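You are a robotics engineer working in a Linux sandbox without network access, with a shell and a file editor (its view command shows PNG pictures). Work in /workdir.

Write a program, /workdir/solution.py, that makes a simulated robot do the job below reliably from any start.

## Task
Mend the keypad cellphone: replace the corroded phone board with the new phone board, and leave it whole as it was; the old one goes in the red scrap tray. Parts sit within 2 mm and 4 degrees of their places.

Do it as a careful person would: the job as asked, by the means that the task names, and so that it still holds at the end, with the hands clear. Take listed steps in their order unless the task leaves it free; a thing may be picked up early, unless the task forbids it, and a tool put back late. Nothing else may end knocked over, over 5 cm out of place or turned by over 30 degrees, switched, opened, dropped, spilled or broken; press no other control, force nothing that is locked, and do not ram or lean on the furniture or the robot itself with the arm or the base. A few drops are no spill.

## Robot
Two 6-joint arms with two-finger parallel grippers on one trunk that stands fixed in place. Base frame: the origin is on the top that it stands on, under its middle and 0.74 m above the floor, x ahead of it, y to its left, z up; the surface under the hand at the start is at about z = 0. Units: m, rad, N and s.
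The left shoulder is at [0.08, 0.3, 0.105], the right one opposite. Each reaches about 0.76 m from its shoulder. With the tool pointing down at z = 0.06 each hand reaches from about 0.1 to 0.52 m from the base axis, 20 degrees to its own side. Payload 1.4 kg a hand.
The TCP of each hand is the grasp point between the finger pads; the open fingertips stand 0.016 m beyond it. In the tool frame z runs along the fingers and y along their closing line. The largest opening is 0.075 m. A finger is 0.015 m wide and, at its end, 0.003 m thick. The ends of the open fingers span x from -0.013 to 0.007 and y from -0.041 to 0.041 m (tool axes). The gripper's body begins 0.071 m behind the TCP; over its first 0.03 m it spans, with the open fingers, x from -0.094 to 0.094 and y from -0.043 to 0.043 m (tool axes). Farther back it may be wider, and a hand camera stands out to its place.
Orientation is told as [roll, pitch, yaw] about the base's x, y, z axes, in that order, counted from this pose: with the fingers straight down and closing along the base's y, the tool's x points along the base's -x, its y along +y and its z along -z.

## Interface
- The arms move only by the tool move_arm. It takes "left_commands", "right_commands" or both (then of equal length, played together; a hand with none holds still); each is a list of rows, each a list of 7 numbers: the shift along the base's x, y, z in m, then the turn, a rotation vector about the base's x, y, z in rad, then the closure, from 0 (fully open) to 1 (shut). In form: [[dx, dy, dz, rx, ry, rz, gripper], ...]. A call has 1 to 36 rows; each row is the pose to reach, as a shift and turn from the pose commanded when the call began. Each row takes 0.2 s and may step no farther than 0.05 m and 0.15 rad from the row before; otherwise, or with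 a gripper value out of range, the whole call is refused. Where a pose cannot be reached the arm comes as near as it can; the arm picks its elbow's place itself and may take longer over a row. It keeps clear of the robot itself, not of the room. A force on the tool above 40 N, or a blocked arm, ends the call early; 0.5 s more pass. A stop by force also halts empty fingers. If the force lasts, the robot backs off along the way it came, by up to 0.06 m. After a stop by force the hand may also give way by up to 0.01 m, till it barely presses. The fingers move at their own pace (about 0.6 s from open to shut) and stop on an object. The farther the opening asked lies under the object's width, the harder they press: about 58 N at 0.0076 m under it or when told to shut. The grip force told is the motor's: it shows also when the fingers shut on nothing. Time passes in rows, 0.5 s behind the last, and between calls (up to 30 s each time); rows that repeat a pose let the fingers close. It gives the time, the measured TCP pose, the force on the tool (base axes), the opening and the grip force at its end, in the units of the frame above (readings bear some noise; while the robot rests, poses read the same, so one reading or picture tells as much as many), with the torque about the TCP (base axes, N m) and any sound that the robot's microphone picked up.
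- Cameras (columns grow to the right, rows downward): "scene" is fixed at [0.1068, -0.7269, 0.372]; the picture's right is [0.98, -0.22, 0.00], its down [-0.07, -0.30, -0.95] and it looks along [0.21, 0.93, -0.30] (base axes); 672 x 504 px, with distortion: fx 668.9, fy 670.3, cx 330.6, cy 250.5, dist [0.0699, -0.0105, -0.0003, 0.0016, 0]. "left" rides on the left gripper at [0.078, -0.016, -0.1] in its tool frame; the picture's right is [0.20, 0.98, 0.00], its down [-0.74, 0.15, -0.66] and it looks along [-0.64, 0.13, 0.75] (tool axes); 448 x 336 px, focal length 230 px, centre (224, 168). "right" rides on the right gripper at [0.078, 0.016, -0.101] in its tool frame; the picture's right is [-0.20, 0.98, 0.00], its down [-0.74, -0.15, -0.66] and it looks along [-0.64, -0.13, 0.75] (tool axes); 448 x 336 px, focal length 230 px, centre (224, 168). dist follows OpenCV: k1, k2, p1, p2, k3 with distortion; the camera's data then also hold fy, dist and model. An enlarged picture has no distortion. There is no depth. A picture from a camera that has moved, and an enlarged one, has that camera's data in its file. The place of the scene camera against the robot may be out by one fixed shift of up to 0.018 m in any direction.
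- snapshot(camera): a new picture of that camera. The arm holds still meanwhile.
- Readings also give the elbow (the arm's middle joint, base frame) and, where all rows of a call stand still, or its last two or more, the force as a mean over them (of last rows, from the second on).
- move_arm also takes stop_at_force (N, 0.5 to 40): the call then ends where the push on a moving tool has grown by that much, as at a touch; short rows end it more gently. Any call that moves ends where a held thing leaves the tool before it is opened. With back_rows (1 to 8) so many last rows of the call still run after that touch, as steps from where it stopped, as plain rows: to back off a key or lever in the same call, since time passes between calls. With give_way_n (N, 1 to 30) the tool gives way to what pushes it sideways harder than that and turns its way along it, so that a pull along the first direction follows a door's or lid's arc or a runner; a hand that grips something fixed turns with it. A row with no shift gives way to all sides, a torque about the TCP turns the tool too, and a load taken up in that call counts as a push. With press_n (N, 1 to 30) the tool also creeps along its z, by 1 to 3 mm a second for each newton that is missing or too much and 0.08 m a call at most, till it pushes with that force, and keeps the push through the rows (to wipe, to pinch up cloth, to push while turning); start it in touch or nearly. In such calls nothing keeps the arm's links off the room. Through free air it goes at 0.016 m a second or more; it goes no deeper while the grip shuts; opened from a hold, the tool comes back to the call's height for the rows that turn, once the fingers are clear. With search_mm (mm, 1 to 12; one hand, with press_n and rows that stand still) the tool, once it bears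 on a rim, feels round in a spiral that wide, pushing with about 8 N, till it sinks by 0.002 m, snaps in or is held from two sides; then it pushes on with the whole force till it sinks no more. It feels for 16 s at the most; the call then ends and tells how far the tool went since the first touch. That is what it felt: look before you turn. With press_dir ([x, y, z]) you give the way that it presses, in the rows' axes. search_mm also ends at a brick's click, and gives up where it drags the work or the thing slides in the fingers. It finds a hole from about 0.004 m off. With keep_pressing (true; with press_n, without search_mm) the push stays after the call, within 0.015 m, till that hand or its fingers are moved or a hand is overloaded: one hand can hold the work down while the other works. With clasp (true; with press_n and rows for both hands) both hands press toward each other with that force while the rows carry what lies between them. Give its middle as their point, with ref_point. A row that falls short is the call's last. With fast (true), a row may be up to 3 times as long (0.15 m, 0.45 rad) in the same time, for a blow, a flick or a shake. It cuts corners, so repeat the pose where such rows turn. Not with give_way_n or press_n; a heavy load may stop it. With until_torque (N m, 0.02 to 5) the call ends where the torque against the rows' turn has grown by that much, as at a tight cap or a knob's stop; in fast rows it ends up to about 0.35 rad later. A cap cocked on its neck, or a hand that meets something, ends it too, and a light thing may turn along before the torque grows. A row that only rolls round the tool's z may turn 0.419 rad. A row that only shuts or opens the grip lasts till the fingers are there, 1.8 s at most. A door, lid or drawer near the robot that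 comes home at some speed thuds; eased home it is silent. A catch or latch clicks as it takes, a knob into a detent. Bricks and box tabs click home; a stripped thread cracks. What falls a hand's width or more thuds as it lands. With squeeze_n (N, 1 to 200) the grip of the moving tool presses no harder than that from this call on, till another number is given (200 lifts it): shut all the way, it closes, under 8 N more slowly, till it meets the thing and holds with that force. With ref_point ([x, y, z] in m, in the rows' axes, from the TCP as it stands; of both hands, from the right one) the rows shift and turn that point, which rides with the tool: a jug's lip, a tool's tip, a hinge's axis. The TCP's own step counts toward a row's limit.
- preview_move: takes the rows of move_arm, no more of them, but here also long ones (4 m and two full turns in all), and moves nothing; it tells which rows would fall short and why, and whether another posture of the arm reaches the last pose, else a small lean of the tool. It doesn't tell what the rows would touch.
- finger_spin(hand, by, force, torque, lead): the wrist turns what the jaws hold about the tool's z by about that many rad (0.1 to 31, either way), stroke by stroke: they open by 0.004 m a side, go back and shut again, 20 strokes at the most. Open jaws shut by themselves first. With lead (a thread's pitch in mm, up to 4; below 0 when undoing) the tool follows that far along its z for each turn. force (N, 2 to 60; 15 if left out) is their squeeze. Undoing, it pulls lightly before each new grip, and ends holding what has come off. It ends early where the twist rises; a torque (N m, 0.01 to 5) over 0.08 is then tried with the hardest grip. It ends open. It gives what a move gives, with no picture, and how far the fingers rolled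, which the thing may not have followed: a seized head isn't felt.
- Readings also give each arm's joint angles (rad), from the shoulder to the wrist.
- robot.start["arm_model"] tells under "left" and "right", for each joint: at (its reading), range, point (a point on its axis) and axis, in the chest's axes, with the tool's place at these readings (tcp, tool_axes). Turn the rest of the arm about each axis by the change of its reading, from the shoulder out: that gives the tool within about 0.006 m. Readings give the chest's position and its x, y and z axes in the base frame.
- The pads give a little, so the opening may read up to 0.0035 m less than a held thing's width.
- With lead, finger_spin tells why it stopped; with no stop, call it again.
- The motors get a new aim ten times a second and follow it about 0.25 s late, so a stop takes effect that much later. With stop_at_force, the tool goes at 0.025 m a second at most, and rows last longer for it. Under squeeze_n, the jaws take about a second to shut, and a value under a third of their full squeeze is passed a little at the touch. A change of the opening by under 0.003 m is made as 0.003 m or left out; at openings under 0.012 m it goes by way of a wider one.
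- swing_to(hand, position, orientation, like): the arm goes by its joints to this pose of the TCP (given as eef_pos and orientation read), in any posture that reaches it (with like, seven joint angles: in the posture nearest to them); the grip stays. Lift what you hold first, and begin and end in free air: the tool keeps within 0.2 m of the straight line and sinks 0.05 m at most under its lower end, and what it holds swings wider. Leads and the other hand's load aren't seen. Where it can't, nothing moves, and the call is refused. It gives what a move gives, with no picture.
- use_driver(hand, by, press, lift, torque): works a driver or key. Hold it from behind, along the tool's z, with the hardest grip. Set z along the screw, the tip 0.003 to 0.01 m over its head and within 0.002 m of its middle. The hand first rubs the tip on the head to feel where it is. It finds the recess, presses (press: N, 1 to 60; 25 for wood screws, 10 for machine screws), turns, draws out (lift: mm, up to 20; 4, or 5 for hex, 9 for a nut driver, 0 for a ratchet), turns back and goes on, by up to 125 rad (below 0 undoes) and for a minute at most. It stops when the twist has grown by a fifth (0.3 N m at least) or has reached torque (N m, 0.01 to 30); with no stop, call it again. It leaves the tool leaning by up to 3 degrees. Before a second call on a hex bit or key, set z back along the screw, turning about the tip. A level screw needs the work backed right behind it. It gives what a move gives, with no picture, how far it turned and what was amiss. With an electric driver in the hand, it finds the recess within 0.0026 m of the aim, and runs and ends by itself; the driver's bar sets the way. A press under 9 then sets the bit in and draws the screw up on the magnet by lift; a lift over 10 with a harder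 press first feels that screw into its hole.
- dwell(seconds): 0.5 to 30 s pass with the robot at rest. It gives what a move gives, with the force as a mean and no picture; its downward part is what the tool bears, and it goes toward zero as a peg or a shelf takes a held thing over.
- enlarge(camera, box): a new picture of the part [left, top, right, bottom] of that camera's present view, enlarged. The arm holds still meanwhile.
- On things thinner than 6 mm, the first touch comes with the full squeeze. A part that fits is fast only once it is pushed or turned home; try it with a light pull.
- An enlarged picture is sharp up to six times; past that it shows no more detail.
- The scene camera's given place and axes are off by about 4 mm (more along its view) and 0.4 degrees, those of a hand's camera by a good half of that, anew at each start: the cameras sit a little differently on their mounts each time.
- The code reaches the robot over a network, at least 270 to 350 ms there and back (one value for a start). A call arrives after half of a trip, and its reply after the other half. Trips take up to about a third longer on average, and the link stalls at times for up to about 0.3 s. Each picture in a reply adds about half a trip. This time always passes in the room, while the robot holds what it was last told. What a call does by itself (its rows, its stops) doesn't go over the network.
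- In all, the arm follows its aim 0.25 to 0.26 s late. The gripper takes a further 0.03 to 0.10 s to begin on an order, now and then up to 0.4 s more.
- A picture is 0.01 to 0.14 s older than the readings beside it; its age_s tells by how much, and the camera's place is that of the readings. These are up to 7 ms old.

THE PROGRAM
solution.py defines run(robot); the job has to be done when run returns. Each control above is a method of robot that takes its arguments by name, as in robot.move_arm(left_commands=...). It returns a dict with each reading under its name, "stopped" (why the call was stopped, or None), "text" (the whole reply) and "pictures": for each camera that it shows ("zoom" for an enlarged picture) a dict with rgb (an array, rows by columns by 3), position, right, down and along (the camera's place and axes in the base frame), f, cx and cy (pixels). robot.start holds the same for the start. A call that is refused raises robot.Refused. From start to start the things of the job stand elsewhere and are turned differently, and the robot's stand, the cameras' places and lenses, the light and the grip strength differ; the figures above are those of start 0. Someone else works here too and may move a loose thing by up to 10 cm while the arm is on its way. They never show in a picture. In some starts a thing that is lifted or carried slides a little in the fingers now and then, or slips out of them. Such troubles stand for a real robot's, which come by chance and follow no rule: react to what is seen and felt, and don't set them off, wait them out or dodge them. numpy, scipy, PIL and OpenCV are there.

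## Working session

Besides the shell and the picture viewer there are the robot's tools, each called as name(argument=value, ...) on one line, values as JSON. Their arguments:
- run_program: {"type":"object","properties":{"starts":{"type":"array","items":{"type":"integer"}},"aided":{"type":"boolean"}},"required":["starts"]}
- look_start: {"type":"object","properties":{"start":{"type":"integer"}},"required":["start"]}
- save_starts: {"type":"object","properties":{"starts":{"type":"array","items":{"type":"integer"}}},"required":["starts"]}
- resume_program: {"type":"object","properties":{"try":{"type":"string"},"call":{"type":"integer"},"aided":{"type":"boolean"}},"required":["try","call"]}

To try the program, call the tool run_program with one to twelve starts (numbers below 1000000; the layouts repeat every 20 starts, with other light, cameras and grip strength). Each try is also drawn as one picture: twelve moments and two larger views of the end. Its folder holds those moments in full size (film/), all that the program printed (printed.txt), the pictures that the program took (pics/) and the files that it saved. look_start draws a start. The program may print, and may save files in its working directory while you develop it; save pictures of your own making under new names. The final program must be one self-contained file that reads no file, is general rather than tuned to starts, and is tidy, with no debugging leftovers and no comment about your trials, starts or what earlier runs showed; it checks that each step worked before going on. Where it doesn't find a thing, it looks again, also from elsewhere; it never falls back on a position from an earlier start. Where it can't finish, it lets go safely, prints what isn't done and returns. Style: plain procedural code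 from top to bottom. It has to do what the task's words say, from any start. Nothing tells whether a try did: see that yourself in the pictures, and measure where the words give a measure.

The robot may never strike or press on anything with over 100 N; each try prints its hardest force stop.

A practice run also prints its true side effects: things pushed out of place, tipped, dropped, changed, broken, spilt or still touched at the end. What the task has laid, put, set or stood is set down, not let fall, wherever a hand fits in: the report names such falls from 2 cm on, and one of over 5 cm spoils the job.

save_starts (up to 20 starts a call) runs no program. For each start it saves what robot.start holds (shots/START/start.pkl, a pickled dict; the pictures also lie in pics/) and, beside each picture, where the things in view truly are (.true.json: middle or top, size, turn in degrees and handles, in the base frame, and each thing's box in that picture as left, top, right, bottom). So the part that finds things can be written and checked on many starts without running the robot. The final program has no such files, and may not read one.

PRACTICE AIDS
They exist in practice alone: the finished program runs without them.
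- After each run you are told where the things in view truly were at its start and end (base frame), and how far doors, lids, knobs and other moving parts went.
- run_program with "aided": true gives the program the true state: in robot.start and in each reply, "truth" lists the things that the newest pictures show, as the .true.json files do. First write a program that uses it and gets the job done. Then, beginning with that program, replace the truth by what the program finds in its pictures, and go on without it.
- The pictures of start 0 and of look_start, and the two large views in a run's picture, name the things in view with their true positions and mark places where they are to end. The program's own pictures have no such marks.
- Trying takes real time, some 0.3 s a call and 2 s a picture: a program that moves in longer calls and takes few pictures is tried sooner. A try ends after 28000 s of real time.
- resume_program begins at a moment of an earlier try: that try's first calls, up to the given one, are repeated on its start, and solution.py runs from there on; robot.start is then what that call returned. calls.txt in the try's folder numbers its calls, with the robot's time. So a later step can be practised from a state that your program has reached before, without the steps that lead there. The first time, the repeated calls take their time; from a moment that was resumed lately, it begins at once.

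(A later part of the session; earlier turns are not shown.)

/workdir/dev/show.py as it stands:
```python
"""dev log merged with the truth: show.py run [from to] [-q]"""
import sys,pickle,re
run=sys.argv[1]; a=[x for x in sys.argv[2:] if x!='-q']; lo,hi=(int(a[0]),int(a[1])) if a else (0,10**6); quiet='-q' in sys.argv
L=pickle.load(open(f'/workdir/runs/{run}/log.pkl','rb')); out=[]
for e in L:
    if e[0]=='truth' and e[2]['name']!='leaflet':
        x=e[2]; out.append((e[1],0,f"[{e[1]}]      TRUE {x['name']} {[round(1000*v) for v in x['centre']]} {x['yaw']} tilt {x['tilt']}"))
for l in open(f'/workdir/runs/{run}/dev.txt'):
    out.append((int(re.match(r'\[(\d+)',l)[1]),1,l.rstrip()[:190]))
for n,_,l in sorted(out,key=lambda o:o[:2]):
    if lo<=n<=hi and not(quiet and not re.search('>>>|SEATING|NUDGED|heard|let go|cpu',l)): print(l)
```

```bash
cd /workdir && python dev/show.py 019_start27 115 180; python dev/show.py 019_start31 150 266
```

```text
[121 233s]       settle 9.0 8.0 8.8 10.3 11.4 12.1 12.5 [-0.8 -9.  -8.7] [-116.7 -123.6   80.1]
[122]      TRUE new phone board [183, 130, 7] 3.0 tilt 0
[122 233s]     fit852 share 0.01 n 3 score -125 d [ 1.3 -0.   1.5  0.4 -3.6 -0.4]
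[122 233s] >>> Setback: the new board is not where it was.
[126 244s]     spot new board share 0.98 score 251 at [177.8 130.3  -2.6] 3 tilt 0.041
[129 252s]     spot new board share 0.91 score 239 at [176.9 124.1  -0. ] 2 tilt 0.01
[129 252s]   look left new board [176.9 123.2   0. ] 2.3 skew [59.5 26.8 -6.2]
[136 266s]       settle 7.7 4.4 6.5 5.3 8.2 13.0 10.1 [ 7.5 -6.2 -2.6] [-113.9 -113.4   58.1]
[137 266s]     fit852 share 0.92 n 403 score 237 d [-0.4  1.  -1.1 -2.5  2.4  6.2]
[137 266s]   look left new board [176.6 124.2   0. ] 2.7 skew [62.8 28.1 -5.2]
[144 280s]       settle 8.1 5.4 7.8 8.9 9.3 11.3 12.8 [ 9.1 -8.5 -2.8] [-111.1  -99.5   65. ]
[145]      TRUE new phone board [184, 128, 7] 4.0 tilt 0
[145 280s]     fit852 share 0.91 n 365 score 209 d [ 0.  -1.8 -0.   7.2 -0.  15. ]
[145 280s]   look left new board [176.7 122.3   0. ] 3.5 skew [59.9 21.5 -5.1]
[151 291s]       settle 11.2 12.7 17.1 17.9 18.6 24.5 28.7 [ 20.3 -20.2   1.3] [-149.7 -183.    95.9]
[152 295s] >>> Setback: the new board is not gripped well.
[155]      TRUE new phone board [183, 129, 7] -1.0 tilt 0
[155 300s]     spot new board share 0.97 score 255 at [177.3 122.6   1.9] -1 tilt 0.013
[155 300s]   look left new board [177.1 123.8   0. ] -1.3 skew [62.4 34.3 -7. ]
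[162 314s]       settle 7.7 8.1 10.1 11.3 12.8 13.3 13.0 [ 8.3 -8.3 -5.7] [-101.4  -85.2   65.7]
[163 314s]     fit852 share 0.92 n 387 score 230 d [-1.3 -0.  -2.1  8.7  4.5 -2.4]
[163 314s]   look left new board [176.  123.4   0. ] -1.4 skew [62.3 24.5 -4.9]
[170 329s]       settle 9.4 6.3 7.6 11.2 14.4 15.9 18.2 [ 13.1 -12.6  -1.6] [-110.7  -98.4   70.8]
[171]      TRUE new phone board [185, 125, 7] 0.0 tilt 0
[171 329s]     fit852 share 0.93 n 365 score 203 d [ 1.3 -4.1 -0.1  3.1  1.2 14.6]
[171 329s]   look left new board [177.2 119.3   0. ] -0.6 skew [62.  21.2 -4.9]
[177 339s]       settle 14.4 15.0 15.4 19.3 24.9 30.2 35.8 [ 25.5 -25.    2.1] [-151.  -145.6  113.2]
[178 343s] >>> Setback: the new board is not gripped well.
[150]      TRUE corroded phone board [294, -181, 11] -112.0 tilt 0
[150 274s]     spot corroded board share 0.95 score 233 at [ 297.8 -188.4    1.8] -112 tilt 0.015
[150 274s]   look right corroded board [ 297.6 -187.1    4. ] -111.5 skew [ 33.6 -44.3  -1.6]
[151 274s]     spot scrap tray share 1.00 score 160 at [ 296.  -188.8   -1.5] -112 tilt 0.002
[151 274s]   look right scrap tray [ 296.1 -188.6    0. ] -111.8 skew [ 34.9 -46.2  -0.1]
[151 274s] >>> Done: put the corroded board in the scrap tray
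[155 287s]     spot new board share 0.84 score 204 at [241.5 237.2  -2.2] 6 tilt 0.019
[155 287s]   look left new board [243.2 237.6   0. ] 5.6 skew [  0.9 -34.7  -2.7]
[157 293s]       settle 3.3 1.2 [-1.1  0.2  0.3] [-4.2 -9.2 -4.1]
[158]      TRUE new phone board [212, 320, 7] 3.0 tilt 0
[158 293s]     fit852 share 0.00 n 0 score -130 d [0. 0. 0. 0. 0. 0.]
[158 293s] >>> Setback: the new board is not where it was.
[162 303s]     no spot new board
[166 315s]     spot new board share 0.83 score 152 at [214.2 321.2  -4. ] 2 tilt 0.02
[167 320s] !! None ["left hand out of reach, approached as far as the arm can: row 14 (row 14: the arm would meet the robot's body; short by 0.015 m and 0.087 rad)"]
[168 320s]     spot new board share 0.89 score 213 at [210.5 321.3   0.7] 3 tilt 0.019
[168 320s]   look left new board [211.4 319.7   0. ] 2.8 skew [-16.8 -42.5  -3.6]
[169 323s] !! None ["left hand out of reach, approached as far as the arm can: row 4 (row 4: the arm would meet the robot's body; short by 0.004 m and 0.0 rad)"]
[173 329s] !! None ['left hand out of reach, approached as far as the arm can: row 1 (row 1: joint 4 at its end (1 is at the shoulder); short by 0.004 m and 0.052 rad)']
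[174 330s] !! None ['left hand out of reach, approached as far as the arm can: row 1 (row 1: joint 4 at its end (1 is at the shoulder); short by 0.007 m and 0.052 rad)']
[175 331s]       settle 30.3 48.0 64.5 80.8 86.2 86.5 82.9 [  5.9 -28.5  77.6] [ -29.9 -192.9 -448.6]
[176 331s]     fit852 share 0.89 n 359 score 191 d [ -0.1  -2.2  -0.5  -6.    5.5 -10.3]
[176 331s]   look left new board [212.1 318.2   0. ] 2.2 skew [-10.1 -47.2  -3.5]
[178 338s] !! None ["left hand out of reach, approached as far as the arm can: row 5 (row 5: the arm would meet the robot's body; short by 0.005 m and 0.035 rad)"]
[181 341s] !! None ['left hand out of reach, approached as far as the arm can: row 1 (row 1: joint 4 at its end (1 is at the shoulder); short by 0.01 m and 0.035 rad)']
[182 342s] !! None ['left hand out of reach, approached as far as the arm can: row 1 (row 1: joint 4 at its end (1 is at the shoulder); short by 0.007 m and 0.087 rad)']
[184 345s]       settle 35.9 62.3 89.0 100.6 100.6 95.3 91.8 [  4.2 -21.8  89.1] [ -92.9 -245.6 -461.4]
[185 345s]     fit852 share 0.92 n 293 score 165 d [-0.2  1.1  0.5 -2.5 -1.2  0.4]
[185 345s]   look left new board [211.6 319.5   0. ] 2.2 skew [ -7.7 -45.9  -4. ]
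[191 355s]       settle 91.7 88.5 85.1 81.5 78.9 75.4 73.4 [ -1.4 -17.1  71.4] [-144.  -292.7 -453.4]
[192 358s] >>> Setback: the new board is not gripped well.
[193 360s] !! None ["left hand out of reach, approached as far as the arm can: row 6 (row 6: the arm would meet the robot's body; short by 0.004 m and 0.105 rad)"]
[194 360s]     spot new board share 0.89 score 189 at [212.1 321.2   0.4] 3 tilt 0.015
[194 360s]   look left new board [212.  319.7   0. ] 2.8 skew [-22.8 -42.4  -4.3]
[195 364s] !! None ["left hand out of reach, approached as far as the arm can: row 5 (row 5: the arm would meet the robot's body; short by 0.007 m and 0.017 rad)"]
[198 368s] !! None ['left hand out of reach, approached as far as the arm can: row 2 (row 2: joint 4 at its end (1 is at the shoulder); short by 0.018 m and 0.105 rad)']
[201 373s]       settle 29.4 47.9 66.7 68.5 67.4 67.6 65.6 [-24.9 -20.1  57.3] [ -62.2 -357.7 -420.7]
[202 373s]     fit852 share 0.85 n 246 score 128 d [ -0.6  -1.6   0.4 -10.2   3.8  -8.8]
[202 373s]   look left new board [211.7 319.2   0. ] 2.3 skew [-12.4 -45.5  -5.1]
[204 379s] !! None ["left hand out of reach, approached as far as the arm can: row 3 (row 3: the arm would meet the robot's body; short by 0.005 m and 0.035 rad)"]
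[206 382s] !! None ['left hand out of reach, approached as far as the arm can: row 2 (row 2: joint 4 at its end (1 is at the shoulder); short by 0.01 m and 0.052 rad)']
[207 383s] !! None ['left hand out of reach, approached as far as the arm can: row 1 (row 1: joint 4 at its end (1 is at the shoulder); short by 0.008 m and 0.07 rad)']
[208 384s] !! None ["left hand out of reach, approached as far as the arm can: row 2 (row 2: the arm would meet the robot's body; short by 0.003 m and 0.017 rad)"]
[210 387s]       settle 36.1 63.4 80.0 80.7 78.8 73.9 70.2 [-22.7 -24.5  61.8] [-101.  -435.  -446.1]
[211 387s]     fit852 share 0.96 n 264 score 144 d [ -0.1  -0.1   0.1 -10.4   1.4   1.2]
[211 387s]   look left new board [211.7 319.9   0. ] 2.4 skew [ -1.9 -45.8  -5.6]
[217 396s]       settle 70.0 65.8 63.1 59.5 56.9 54.5 52.7 [-20.8 -21.8  43.2] [-145.2 -475.  -400.8]
[218 400s] >>> Setback: the new board is not gripped well.
[220 404s] !! None ["left hand out of reach, approached as far as the arm can: row 7 (row 7: the arm would meet the robot's body; short by 0.004 m and 0.105 rad)"]
[221 404s]     spot new board share 0.88 score 210 at [211.9 321.   -0.8] 3 tilt 0.014
[221 404s]   look left new board [212.  319.7   0. ] 2.9 skew [-15.6 -45.2  -4.7]
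[222 408s] !! None ["left hand out of reach, approached as far as the arm can: row 6 (row 6: the arm would meet the robot's body; short by 0.005 m and 0.017 rad)"]
[225 412s] !! None ['left hand out of reach, approached as far as the arm can: row 2 (row 2: joint 4 at its end (1 is at the shoulder); short by 0.008 m and 0.052 rad)']
[226 413s] !! None ["left hand out of reach, approached as far as the arm can: row 2 (row 2: the arm would meet the robot's body; short by 0.015 m and 0.105 rad)"]
[228 417s]       settle 24.6 39.6 52.8 59.5 58.8 49.0 41.4 [-28.3 -15.6  25.9] [-136.3 -584.  -269.6]
[229 417s]     fit852 share 0.91 n 227 score 122 d [ -0.1  -0.7   1.4  -9.7  -0.8 -13.6]
[229 417s]   look left new board [211.9 319.7   0. ] 2.1 skew [ -5.9 -44.2  -6.2]
[230 421s] !! None ["left hand out of reach, approached as far as the arm can: row 14 (row 14: the arm would meet the robot's body; short by 0.003 m and 0.035 rad)"]
[231 422s] !! None ["left hand out of reach, approached as far as the arm can: row 2 (row 2: the arm would meet the robot's body; short by 0.005 m and 0.052 rad)"]
[233 426s] !! None ["left hand out of reach, approached as far as the arm can: row 4 (row 4: the arm would meet the robot's body; short by 0.008 m and 0.087 rad)"]
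[234 427s] !! None ["left hand out of reach, approached as far as the arm can: row 2 (row 2: the arm would meet the robot's body; short by 0.005 m and 0.052 rad)"]
[235 429s] !! None ['left hand out of reach, approached as far as the arm can: row 3 (row 3: joint 4 at its end (1 is at the shoulder); short by 0.007 m and 0.087 rad)']
[236 430s] !! None ['left hand out of reach, approached as far as the arm can: row 4 (row 4: joint 4 at its end (1 is at the shoulder); short by 0.004 m and 0.052 rad)']
[237 432s]       settle 27.1 47.6 59.1 65.8 68.0 61.4 57.8 [-37.4 -15.   41.5] [-341.  -960.7 -329. ]
[238]      TRUE new phone board [209, 328, 7] 1.0 tilt 0
[238 432s]     fit852 share 0.91 n 162 score 69 d [  0.3   6.7   2.2 -10.2  -9.8 -41.5]
[238 432s]   look left new board [211.3 327.1   0. ] -0.2 skew [  4.6 -34.8  -7.9]
[244 442s]       settle 59.2 53.6 50.7 48.5 48.2 47.5 46.0 [-18.7 -10.7  40.6] [-512.6 -947.1 -289.2]
[245 446s] >>> Setback: the new board is not gripped well.
[248 454s] !! None ["left hand out of reach, approached as far as the arm can: row 7 (row 7: the arm would meet the robot's body; short by 0.001 m and 0.052 rad)"]
[249]      TRUE new phone board [223, 343, 7] 5.0 tilt 0
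[249 454s]     spot new board share 0.91 score 233 at [222.  344.9  -4.2] 5 tilt 0.031
[249 454s]   look left new board [222.7 342.2   0. ] 4.6 skew [-26.1 -33.9  -3.7]
[254 465s]     force [-1.6 -4.1 12.7] at [206.9 328.9  41.5] lead [  -5.6    5.   -12.   -47.9 -150.1  -66.1]
[255 466s] !! None ['left hand out of reach, approached as far as the arm can: row 3 (row 3: joint 4 at its end (1 is at the shoulder); short by 0.015 m and 0.07 rad)']
[255 466s]     force [-1.8 -3.2 26. ] at [210.9 327.3  51. ] lead [ -4.3   1.8  -9.6 -18.6 -93.9 -15.2]
[256 467s] !! None ['left hand out of reach, approached as far as the arm can: row 1 (row 1: joint 4 at its end (1 is at the shoulder); short by 0.002 m and 0.052 rad)']
[256 467s]     force [-4.3 -3.2 29. ] at [209.8 327.1  49.7] lead [ 10.1   1.1 -16.    0.8 -91.6  -4.9]
[256 467s]       settle 9.1 18.8 20.0 19.9 21.0 26.5 25.3 [ 21.  -12.4   6.7] [-381.  -868.3 -382.9]
[257 467s]     fit852 share 0.95 n 270 score 147 d [ -0.6   0.9  -0.  -16.2  21.9  -7.5]
[257 467s]   look left new board [223.1 343.9  -0. ] 4.2 skew [-12.3 -57.4  -4.3]
[260 478s] !! None ["left hand out of reach, approached as far as the arm can: row 3 (row 3: the arm would meet the robot's body; short by 0.002 m and 0.07 rad)"]
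[261 479s]     force [ 3.6  0.  20.4] at [179.3 337.8  25.1] lead [  -1.1    2.9   -3.8  -80.6 -281.3  -94.7]
[262 481s]     force [12.6 -3.2 35.5] at [187.6 327.4  51.6] lead [  -7.9   10.5  -26.5  -18.4 -260.5 -108. ]
[263 482s] !! stopped in row 3 (left hand): the force on the tool passed its limit at 52 N (the readings are from after the stop); the commanded pose is now the measured one ['left hand out 
[264 482s] >>> Setback: the left arm was stopped (stopped in row 3 (left hand): the force on the tool passed its limit at 52 N (the readings are from after the stop); the commanded pose is n
[265 484s] !! None ['left hand out of reach, approached as far as the arm can: row 1 (row 1: joint 4 at its end (1 is at the shoulder); short by 0.012 m and 0.07 rad)']
[266 485s] !! None ['left hand out of reach, approached as far as the arm can: row 1 (row 1: joint 4 at its end (1 is at the shoulder); short by 0.014 m and 0.122 rad)']
```

```bash
cd /workdir; ls; ls src dev runs | head -150; wc -l src/*
```

```text
__pycache__
dev
pics
runs
shots
solution.py
src
start0
dev:
ba.py
ba1.pkl
ba2.pkl
ba2.py
ba3.pkl
ba3.py
ba4.pkl
ba4.py
build.sh
e1.py
e10.py
e11.py
e2.py
e3.py
e4.py
e5.py
e6.py
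e7.py
e8.py
e9.py
finger.pkl
fit0.py
kin0.py
lib0.py
lib1.py
models0.py
models1.py
models2.py
models3.py
mont.py
motion1.py
motion2.py
rl.py
show.py
side.pkl
src_017
sub.py
t1.py
t10.py
t11.py
t12.py
t13.py
t14.py
t15.py
t16.py
t17.py
t18.py
t2.py
t3.py
t4.py
t5.py
t6.py
t7.py
t8.py
t9.py
tail.py
top.py
util.py
views.py
views1.pkl

runs:
002_start1
003_start15
004_start15
005_start0
006_start4
007_start0
007_start4
008_start11
009_start18
010_start1
010_start18
011_start1
011_start18
012_start18
013_start15
013_start4
014_start4
015_start0
015_start1
015_start2
015_start3
015_start4
015_start5
015_start6
015_start7
015_start8
015_start9
016_start10
016_start11
016_start12
016_start13
016_start14
016_start15
016_start16
016_start17
016_start18
016_start19
017_start0
018_start0
018_start10
018_start12
018_start15
018_start4
018_start8
019_start21
019_start22
019_start23
019_start25
019_start26
019_start27
019_start29
019_start30
019_start31
019_start33
019_start34
019_start36

src:
a_geometry.py
b_things.py
c_vision.py
d_motion.py
e_finding.py
f_handling.py
  135 src/a_geometry.py
   93 src/b_things.py
  171 src/c_vision.py
  212 src/d_motion.py
  183 src/e_finding.py
  344 src/f_handling.py
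 1138 total
```

```bash
cd /workdir; cat src/a_geometry* src/b_things*
```

```text
"""Replace the corroded board of a keypad cellphone that is clamped in a vise.

Cover and battery are laid aside, the old board is set into the scrap tray, and the new board,
the battery and the cover are put in. Things are found by their colour and measured by fitting
their edges in the pictures of the hand cameras.
Poses are 4 x 4 matrices in metres; the drawings of the things are in millimetres.
"""
import itertools

import cv2
import numpy as np
from scipy.spatial import ConvexHull
from scipy.spatial.transform import Rotation

MM = 0.001
DOWN = np.diag([-1.0, 1.0, -1.0])


class Setback(Exception):
    """A step did not work out."""


# ---------------------------------------------------------------- poses

def frame(rotation=np.eye(3), position=(0, 0, 0)):
    pose = np.eye(4)
    pose[:3, :3], pose[:3, 3] = rotation, position
    return pose


def turn(vector):
    return cv2.Rodrigues(np.array(vector, float))[0]


def flat(x, y, z=0.0, yaw=0.0):
    return frame(turn([0, 0, yaw]), (x, y, z))


def raised(pose, height):
    return flat(0, 0, height) @ pose


def at_height(pose, z):
    return raised(pose, z - pose[2, 3])


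def yaw_of(pose):
    return np.arctan2(pose[1, 0], pose[0, 0])


def flattened(pose, z):
    return flat(pose[0, 3], pose[1, 3], z, yaw_of(pose))


def inverse(pose):
    return frame(pose[:3, :3].T, -pose[:3, :3].T @ pose[:3, 3])


def apply(pose, points):
    return np.asarray(points) @ pose[:3, :3].T + pose[:3, 3]


def twist(vector):
    return frame(turn(vector[3:]), vector[:3])


def gap(goal, pose):
    """Shift and rotation vector that lead from pose to goal."""
    return np.r_[goal[:3, 3] - pose[:3, 3], Rotation.from_matrix(goal[:3, :3] @ pose[:3, :3].T).as_rotvec()]


def offset(pose, place):
    """Shift and rotation vector of pose in the axes of place."""
    return gap(inverse(place) @ pose, np.eye(4))


# ---------------------------------------------------------------- drawings of the things

def rectangle(x0, x1, y0, y1, radius=0):
    if not radius:
        return np.array([(x1, y0), (x1, y1), (x0, y1), (x0, y0)], float)
    centres = rectangle(x0 + radius, x1 - radius, y0 + radius, y1 - radius)
    angles = (np.arange(-1, 3)[:, None] + np.linspace(0, 1, 4)) * np.pi / 2
    return (centres[:, None] + radius * np.stack([np.cos(angles), np.sin(angles)], -1)).reshape(-1, 2)


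def box(x, y, radius=0):
    return rectangle(-x, x, -y, y, radius)


def circle(x, y, radius):
    angles = np.arange(16) * np.pi / 8
    return np.c_[np.cos(angles), np.sin(angles)] * radius / np.cos(np.pi / 16) + (x, y)


def outline(polygon, z, shade=0, facing=0, step=2.0):
    """Points on a level edge, as rows of position, direction, shade and facing.

    shade is 1 where the inside is the brighter side and -1 where it is the darker one. With facing
    1 or -1 a point counts only when its outer side faces the camera or faces away from it.
    """
    rows = []
    for a, b in zip(polygon, np.roll(polygon, -1, 0)):
        length = np.linalg.norm(b - a)
        count = max(1, int(length / step))
        for share in (np.arange(count) + 0.5) / count:
            rows.append([*(a + share * (b - a)) * MM, z * MM, *(b - a) / length, 0, shade, facing])
    return np.array(rows)


def silhouette(polygon, low, high, shade=0, step=2.0):
    return np.vstack([outline(polygon, high, shade, -1, step), outline(polygon, low, shade, 1, step)])


def prism(polygon, low, high):
    """The planes that bound an upright convex solid."""
    corners = np.array([(x, y, z) for x, y in polygon for z in (low, high)]) * MM
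    return np.unique(ConvexHull(corners).equations.round(7), axis=0)


def walls(outer, inner, high):
    """The four walls between two rectangles."""
    return [prism(np.vstack([outer[[k - 1, k]], inner[[k - 1, k]]]), 0, high) for k in range(4)]


def drawing(edges, solids):
    return dict(edges=np.vstack(edges), solids=solids)


def moved(model, pose):
    edges = model['edges'].copy()
    edges[:, :3], edges[:, 3:6] = apply(pose, edges[:, :3]), edges[:, 3:6] @ pose[:3, :3].T
    return drawing([edges], [solid @ inverse(pose) for solid in model['solids']])


def draw_housing():
    """The vise's jaws and the phone's empty front half; x runs from the lens end to the socket end."""
    jaws, shell = box(76, 14.85), box(62, 26.9, 8)
    jaw_edges = silhouette(jaws, 6.8, 17.9, -1, 1.2)
    corner_key = np.array([(45.35, 23.55), (58.15, 10.75), (58.15, 18.15), (52.75, 23.55)])
    return drawing([jaw_edges[np.abs(jaw_edges[:, 0]) > 0.063], silhouette(shell, 13.8, 20.7, -1),
                    outline(box(58.15, 23.55, 4.2), 22, -1), outline(corner_key, 22, 1, step=1.5),
                    outline(rectangle(-52, -11.9, -17.15, 17.15), 18, 1),
                    outline(rectangle(-6, 54.15, -19.15, 19.15, 3), 18, 1)],
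                   [prism(jaws, 0, 17.9), prism(shell, 13.8, 17.5)])


def draw_cover():
    shell = box(62.15, 26.85, 8)
    slots = [outline(box(0.66, 5.5) + (3 * k - 41.25, -8.4), 13.3, -1, step=3.5) for k in range(5)]
    return drawing([silhouette(shell, 0, 13.3), outline(circle(-42, 9.05, 5.5), 13.75, 1),
                    outline(circle(-42, 9.05, 3.67), 13.75, -1), *slots], [prism(shell, 0, 13.3)])


def draw_battery():
    body = box(26.35, 17.05)
    stripe = outline(rectangle(-19.4, 26.35, -17.05, 17.05), 7.8, 1, step=1.0)
    return drawing([silhouette(body, 0, 7.8, step=1.2), stripe[stripe[:, 4] < -0.5]], [prism(body, 0, 7.8)])


def draw_board():
    card = np.array([(52, -22.25), (57, -17.3), (57, 10.75), (45.5, 22.25),
                     (-52, 22.25), (-57, 17.3), (-57, -17.3), (-52, -22.25)])
    speaker = rectangle(-51, -20.9, -19, 19, 3)
    holder, bay = rectangle(-15.25, 43.4, -19.7, 19.7), rectangle(-13.2, 40.75, -17.3, 17.3)
    contacts = [outline(box(1.7, 1.34) + (-14.9, y), 8.55, 1, step=1.2) for y in (-5, 0, 5)]
    return drawing([silhouette(card, 0.6, 1.6), silhouette(speaker, 1.6, 12.45), silhouette(holder, 1.6, 8.2),
                    outline(bay, 8.2, 1, 1), outline(bay, 6.2, 1, -1), outline(circle(-42, 8.93, 3.96), 13.25, 1),
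                    outline(circle(-42, 8.93, 2.45), 13.25, -1), *contacts],
                   [prism(card, 0, 1.6), prism(speaker, 0, 12.45), *walls(holder, bay, 8.1)])


def draw_tray():
    rim = box(85, 55, 6)
    return drawing([silhouette(rim, 0, 25, step=1.3)], [prism(rim, 0, 3), *walls(box(83, 53), box(82, 52), 24.5)])


def draw_fingers(opening):
    """The fingers' outlines as the hand camera sees them, and the corners of the gripper's pieces (tool axes)."""
    ridge = np.array([(5.8, 25.9, -54.9), (5.8, 7.8, -11.8), (5.7, 2.8, 16.1),
                      (4.7, 0.2, 15.9), (-8.9, -0.35, 11.7), (-61, 3.2, -47.3)])
    waist = [(5.8, 7.8, -11.8), (-29, 7.8, -11.8), (-29, 1, -11.8), (5.8, 1, -11.8)]
    root = [(5.8, 28, -57), (5.8, 3, -70), (5.8, 28, -70), (-80, 4, -70), (-80, 28, -70)]
    rows, pieces = [], [np.array(list(itertools.product((-90, 8), (-60, 60), (-100, -66)))) * MM]
    for side in (-1, 1):
        shift, mirror = np.array([0, opening / MM / 2, 0]), np.array([1, side, 1])
        points = (ridge + shift) * mirror * MM
        for a, b, count in zip(points, points[1:], (14, 12, 3, 6, 16)):
            direction = side * (b - a) / np.linalg.norm(b - a)
            rows += [[*(a + k * (b - a)), *direction, -1, 0] for k in np.linspace(0.2, 0.8, count)]
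        pieces += [(np.vstack([waist, rest]) + shift) * mirror * MM for rest in (ridge[2:5], root)]
    return drawing([rows], []), pieces


def make_thing(name, model, size, top, colour, pattern, pivot=0):
    """size is half the length, half the width and the height.

    The pattern paints, at the height top, where the thing shows its colour (1) and where it does not (-1).
    It looks the same when it is turned half round about the pivot.
    """
    return dict(name=name, model=model, size=np.array(size) * MM, top=top * MM, colour=colour, pattern=pattern,
                turned=flat(2 * pivot * MM, 0, 0, np.pi), pose=None, last=None, seated=False)


def make_part(thing, seat, rim, proud, hold, width, squeeze, **extra):
    """seat is the part's place in the phone (x, z), rim the height of the edge that it has to clear there and
    proud how much too high it may seem when it sits. hold is where the tool grips it, either way round.
    """
    holds = [flat(hold[0] * MM, 0, hold[1] * MM, yaw) @ frame(DOWN) for yaw in (0, np.pi)]
    return dict(thing, seat=flat(seat[0] * MM, 0, seat[1] * MM), rim=rim * MM, proud=proud * MM, holds=holds,
                width=width * MM, squeeze=squeeze, **extra)


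def make_things():
    phone = make_thing('phone', draw_housing(), (112, 33, 35), 25, 'blue',
                       [(box(84, 35), -1), (box(76, 15), 1), (box(62, 27), 1)])
    tray = make_thing('scrap tray', draw_tray(), (85, 55, 25), 15, 'red', [(box(97, 67), -1), (box(85, 55), 1)])
    board = make_thing('board', draw_board(), (57, 22, 13), 6.5, 'dark',
                       [(box(65, 30), -1), (box(57, 22), 1), (rectangle(-11, 39, -15, 15), -1)])
    battery = make_thing('battery', draw_battery(), (26, 17, 8), 4, 'red',
                         [(box(34, 25), -1), (rectangle(-26, -19, -17, 17), 1)], pivot=-22.5)
    cover = make_thing('cover', draw_cover(), (62, 27, 14), 7, 'blue', [(box(70, 35), -1), (box(62, 27), 1)])
    board = make_part(board, seat=(0, 18), rim=4.5, proud=2.5, hold=(-34, 23), width=38, squeeze=30)
    battery = make_part(battery, seat=(14, 24.1), rim=2.4, proud=1.3, hold=(-4, 19.5), width=34, squeeze=20)
    cover = make_part(cover, seat=(0, 21), rim=2.0, proud=3.0, hold=(-15, 19.5), width=54, squeeze=60)
    return dict(phone=phone, tray=tray, battery=dict(battery, seated=True), cover=dict(cover, seated=True),
                old=dict(board, name='corroded board', corroded=True, seated=True),
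                new=dict(board, name='new board', corroded=False))
```

```bash
cd /workdir; cat src/c_vision*
```

```text
# ---------------------------------------------------------------- measuring things in a picture

def prepared(picture):
    """The picture with what the measurements need; clear marks the pixels that nothing known covers."""
    smooth = cv2.GaussianBlur(picture['rgb'].astype(np.float32) + 25, (0, 0), 0.8)
    coarse = np.log(cv2.GaussianBlur(smooth, (0, 0), 1.3)).mean(2)
    slope = cv2.merge([cv2.Sobel(coarse, cv2.CV_32F, 1, 0) / 8, cv2.Sobel(coarse, cv2.CV_32F, 0, 1) / 8])
    return dict(picture, smooth=smooth, slope=slope, clear=np.pad(np.ones(np.subtract(coarse.shape, 8), np.uint8), 4))


def project(picture, points):
    return points[..., :2] / points[..., 2:] * picture['f'] + [picture['cx'] - 0.5, picture['cy'] - 0.5]


def sample(image, pixels, mode=cv2.INTER_LINEAR):
    pixels = pixels.astype(np.float32)
    return cv2.remap(image, pixels[..., 0], pixels[..., 1], mode, borderMode=cv2.BORDER_REPLICATE)


def hidden(points, eye, solids, margin):
    """Which of the points lie behind one of the convex solids, as seen from the eye."""
    behind = np.zeros(len(points), bool)
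    for solid in solids:
        a = solid[:, :3] @ points.T + solid[:, 3:] - margin
        b = solid[:, :3] @ eye[:, None] + solid[:, 3:] - margin
        crossing = a / np.where(a == b, 1e-12, a - b)
        entry = np.where((a > 0) & (b <= 0), crossing, 0).max(0)
        leaving = np.where((a <= 0) & (b > 0), crossing, 1).min(0)
        behind |= (entry < leaving) & ~((a > 0) & (b > 0)).any(0)
    return behind


def screened(picture, points):
    """The picture without what lies behind the convex body round the points (in camera axes)."""
    clear = picture['clear'].copy()
    border = cv2.convexHull(project(picture, points[points[:, 2] > 0.01]).round().astype(np.int32))
    cv2.fillConvexPoly(clear, border, 0)
    cv2.polylines(clear, [border], True, 0, round(0.02 * picture['f']))
    return dict(picture, clear=clear)


def in_view(picture, points):
    pixels = project(picture, points).round().astype(int)
    columns, rows = np.moveaxis(np.clip(pixels, 0, np.subtract(picture['clear'].shape[::-1], 1)), -1, 0)
    return (picture['clear'][rows, columns] > 0) & (points[..., 2] > 0.02)


def visible_edges(picture, model, pose):
    edges, eye = model['edges'], inverse(pose)[:3, 3]
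    towards = np.cross(eye - edges[:, :3], edges[:, 3:6])[:, 2]
    edges = edges[edges[:, 7] * towards >= 0]
    edges = edges[~hidden(edges[:, :3], eye, model['solids'], -0.0003)]
    return edges[in_view(picture, apply(pose, edges[:, :3]))]


def edge_pixels(picture, edges, pose):
    """Where the edge points fall in the picture, and their normals there."""
    pixels = project(picture, apply(pose, edges[:, :3]))
    along = project(picture, apply(pose, edges[:, :3] + 1e-4 * edges[:, 3:6])) - pixels
    return pixels, np.c_[along[:, 1], -along[:, 0]] / np.linalg.norm(along, axis=1, keepdims=True)


def edge_candidates(picture, pixels, normals, shades, reach):
    """Distances and strengths of the picture's edges along each normal."""
    steps = np.arange(-reach - 1.5, reach + 1.6, 0.5)
    line = pixels[:, None] + steps[:, None] * normals[:, None]
    aside = 1.2 * normals[:, None, ::-1] * [1, -1]
    profile = sum(sample(picture['smooth'], line + k * aside, cv2.INTER_CUBIC) for k in (-1, 0, 1))
    change = profile[:, 2:] - profile[:, :-2]
    size = np.linalg.norm(change, axis=2)
    contrast = np.linalg.norm(change / profile[:, 1:-1], axis=2)[:, 1:-1] / np.sqrt(3)
    before, middle, after = size[:, :-2], size[:, 1:-1], size[:, 2:]
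    peak = (middle >= before) & (middle > after) & (contrast > 0.025)
    peak &= shades[:, None] * change[:, 1:-1].sum(2) >= 0
    place = steps[2:-2] + 0.25 * (before - after) / np.minimum(before - 2 * middle + after, -1e-9)
    return np.where(peak, place, 0), np.where(peak, np.minimum(contrast / 0.15, 1), 0)


def refine(picture, model, pose, expected, spread):
    """Pull the model's edges onto the picture's. Poses are in camera axes, spread is that of expected."""
    stiffness = np.diag(np.array(spread) ** -2.0)
    for reach in (6, 3, 2):
        edges = visible_edges(picture, model, pose)
        if len(edges) < 25:
            return dict(pose=pose, share=0.0, count=0, score=-np.inf)
        pixels, normals = edge_pixels(picture, edges, pose)
        places, strengths = edge_candidates(picture, pixels, normals, edges[:, 6], reach)
        for k in range(5):
            width = max(0.6 * reach * 0.7 ** k, 0.6)
            points = apply(pose, edges[:, :3])
            misses = places - ((project(picture, points) - pixels) * normals).sum(1, keepdims=True)
            weights = strengths * np.exp(-0.5 * (misses / width) ** 2)
            miss, weight = misses[np.arange(len(edges)), weights.argmax(1)], weights.max(1)
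            pull = np.c_[normals, -(normals * points[:, :2]).sum(1) / points[:, 2]] * picture['f'] / points[:, 2:]
            pull = pull @ pose[:3, :3]
            jacobian = np.c_[pull, np.cross(edges[:, :3], pull)]
            weighted = jacobian.T * weight / (2 * width) ** 2
            away = offset(pose, expected)
            pose = pose @ twist(np.linalg.solve(weighted @ jacobian + stiffness, weighted @ miss - stiffness @ away))
    hits = (np.abs(miss) < 1) & (weight > 0.05)
    score = np.sqrt(weight).sum() - 0.3 * len(edges) - 2 * away @ stiffness @ away
    return dict(pose=pose, share=hits.mean(), count=hits.sum(), score=score)


def slide(picture, edges, pose, radius):
    """The pose shifted across the picture to where its edges agree best with it, and how well they do."""
    pixels, normals = edge_pixels(picture, edges, pose)
    line = np.arange(-(radius // 2), radius // 2 + 1) * 2
    shifts = np.stack(np.meshgrid(line, line), -1).reshape(-1, 2)
    slope = (sample(picture['slope'], pixels + shifts[:, None], cv2.INTER_NEAREST) * normals).sum(2)
    scores = np.clip(np.where(edges[:, 6] == 0, np.abs(slope), slope * edges[:, 6]), 0, 0.06).mean(1)
    right, down = shifts[scores.argmax()] / picture['f']
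    return scores.max(), frame(turn([-down, right, 0])) @ pose


def match(picture, model, expected, spread):
    """The best fit of the model near the expected pose (in camera axes), from many trial poses."""
    chance = np.random.RandomState(0)
    best = refine(picture, model, expected, expected, spread)
    for scale in (1.0, 0.4, 0.2):
        edges = visible_edges(picture, model, best['pose'])
        if len(edges) < 25:
            break
        edges = edges[::len(edges) // 200 + 1]
        radius = np.clip(2 * scale * max(spread[:2]) * picture['f'] / expected[2, 3], 4, 30)
        wobble = scale * np.array(spread) * [0, 0, 1, 1, 1, 1]
        trials = [slide(picture, edges, best['pose'] @ twist(wobble * chance.randn(6)), radius) for _ in range(30)]
        trials.sort(key=lambda trial: -trial[0])
        fits = [refine(picture, model, pose, expected, spread) for _, pose in trials[:3]]
        best = max([best] + fits, key=lambda fit: fit['score'])
    return best


def colours(picture):
    """Masks of the picture's colours, judged against the grey of the table."""
    red, green, blue = np.moveaxis(np.log(picture['smooth']), -1, 0)
    shades = np.stack([red - green, blue - green, (red + green + blue) / 3])
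    grey = (np.abs(shades[:2]).max(0) < 0.3) & (shades[2] >= np.percentile(shades[2], 45))
    table = np.median(shades[:, grey], axis=1) if grey.any() else np.array([0, 0, 5.0])
    redness, blueness, light = shades - table[:, None, None]
    masks = dict(red=redness > 0.35, blue=(blueness - redness > 0.15) & (blueness > 0.07))
    masks['dark'] = ((light < -0.35) | (redness + blueness < -0.2)) & ~masks['red'] & ~masks['blue']
    masks['tinted'] = np.hypot(redness, blueness) > 0.08
    masks['bare'] = ~masks['tinted'] & (np.abs(light) < 0.45) & (np.linalg.norm(picture['slope'], axis=2) < 0.015)
    return masks


def colour_peaks(picture, camera, thing):
    """The poses on the table where the thing's pattern of colour fits best."""
    cell = 2.5
    line = np.arange(-130, 131) * cell * MM
    ground = np.stack([*np.meshgrid(line + camera[0, 3], line + camera[1, 3]), np.full((261, 261), thing['top'])], -1)
    points = apply(inverse(camera), ground)
    mask = colours(picture)[thing['colour']].astype(np.float32)
    evidence = np.where(in_view(picture, points), sample(mask, project(picture, points)), np.float32(0.35))
    yaws, scores = np.radians(np.arange(0, 360, 10)), []
    for yaw in yaws:
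        pattern = np.zeros((95, 95), np.float32)
        for polygon, value in thing['pattern']:
            corners = polygon @ turn([0, 0, yaw])[:2, :2].T / cell + 47
            cv2.fillConvexPoly(pattern, (16 * corners).round().astype(np.int32), value, shift=4)
        pattern = (pattern > 0) / (pattern > 0).sum() - (pattern < 0) / (pattern < 0).sum()
        scores.append(cv2.filter2D(evidence, -1, pattern))
    best, turns, peaks = np.max(scores, 0), np.argmax(scores, 0), []
    while len(peaks) < 3 and best.max() > 0.3:
        row, column = np.unravel_index(best.argmax(), best.shape)
        peaks.append(flat(*ground[row, column, :2], 0, yaws[turns[row, column]]))
        cv2.circle(best, (int(column), int(row)), 20, 0, -1)
    return peaks
```

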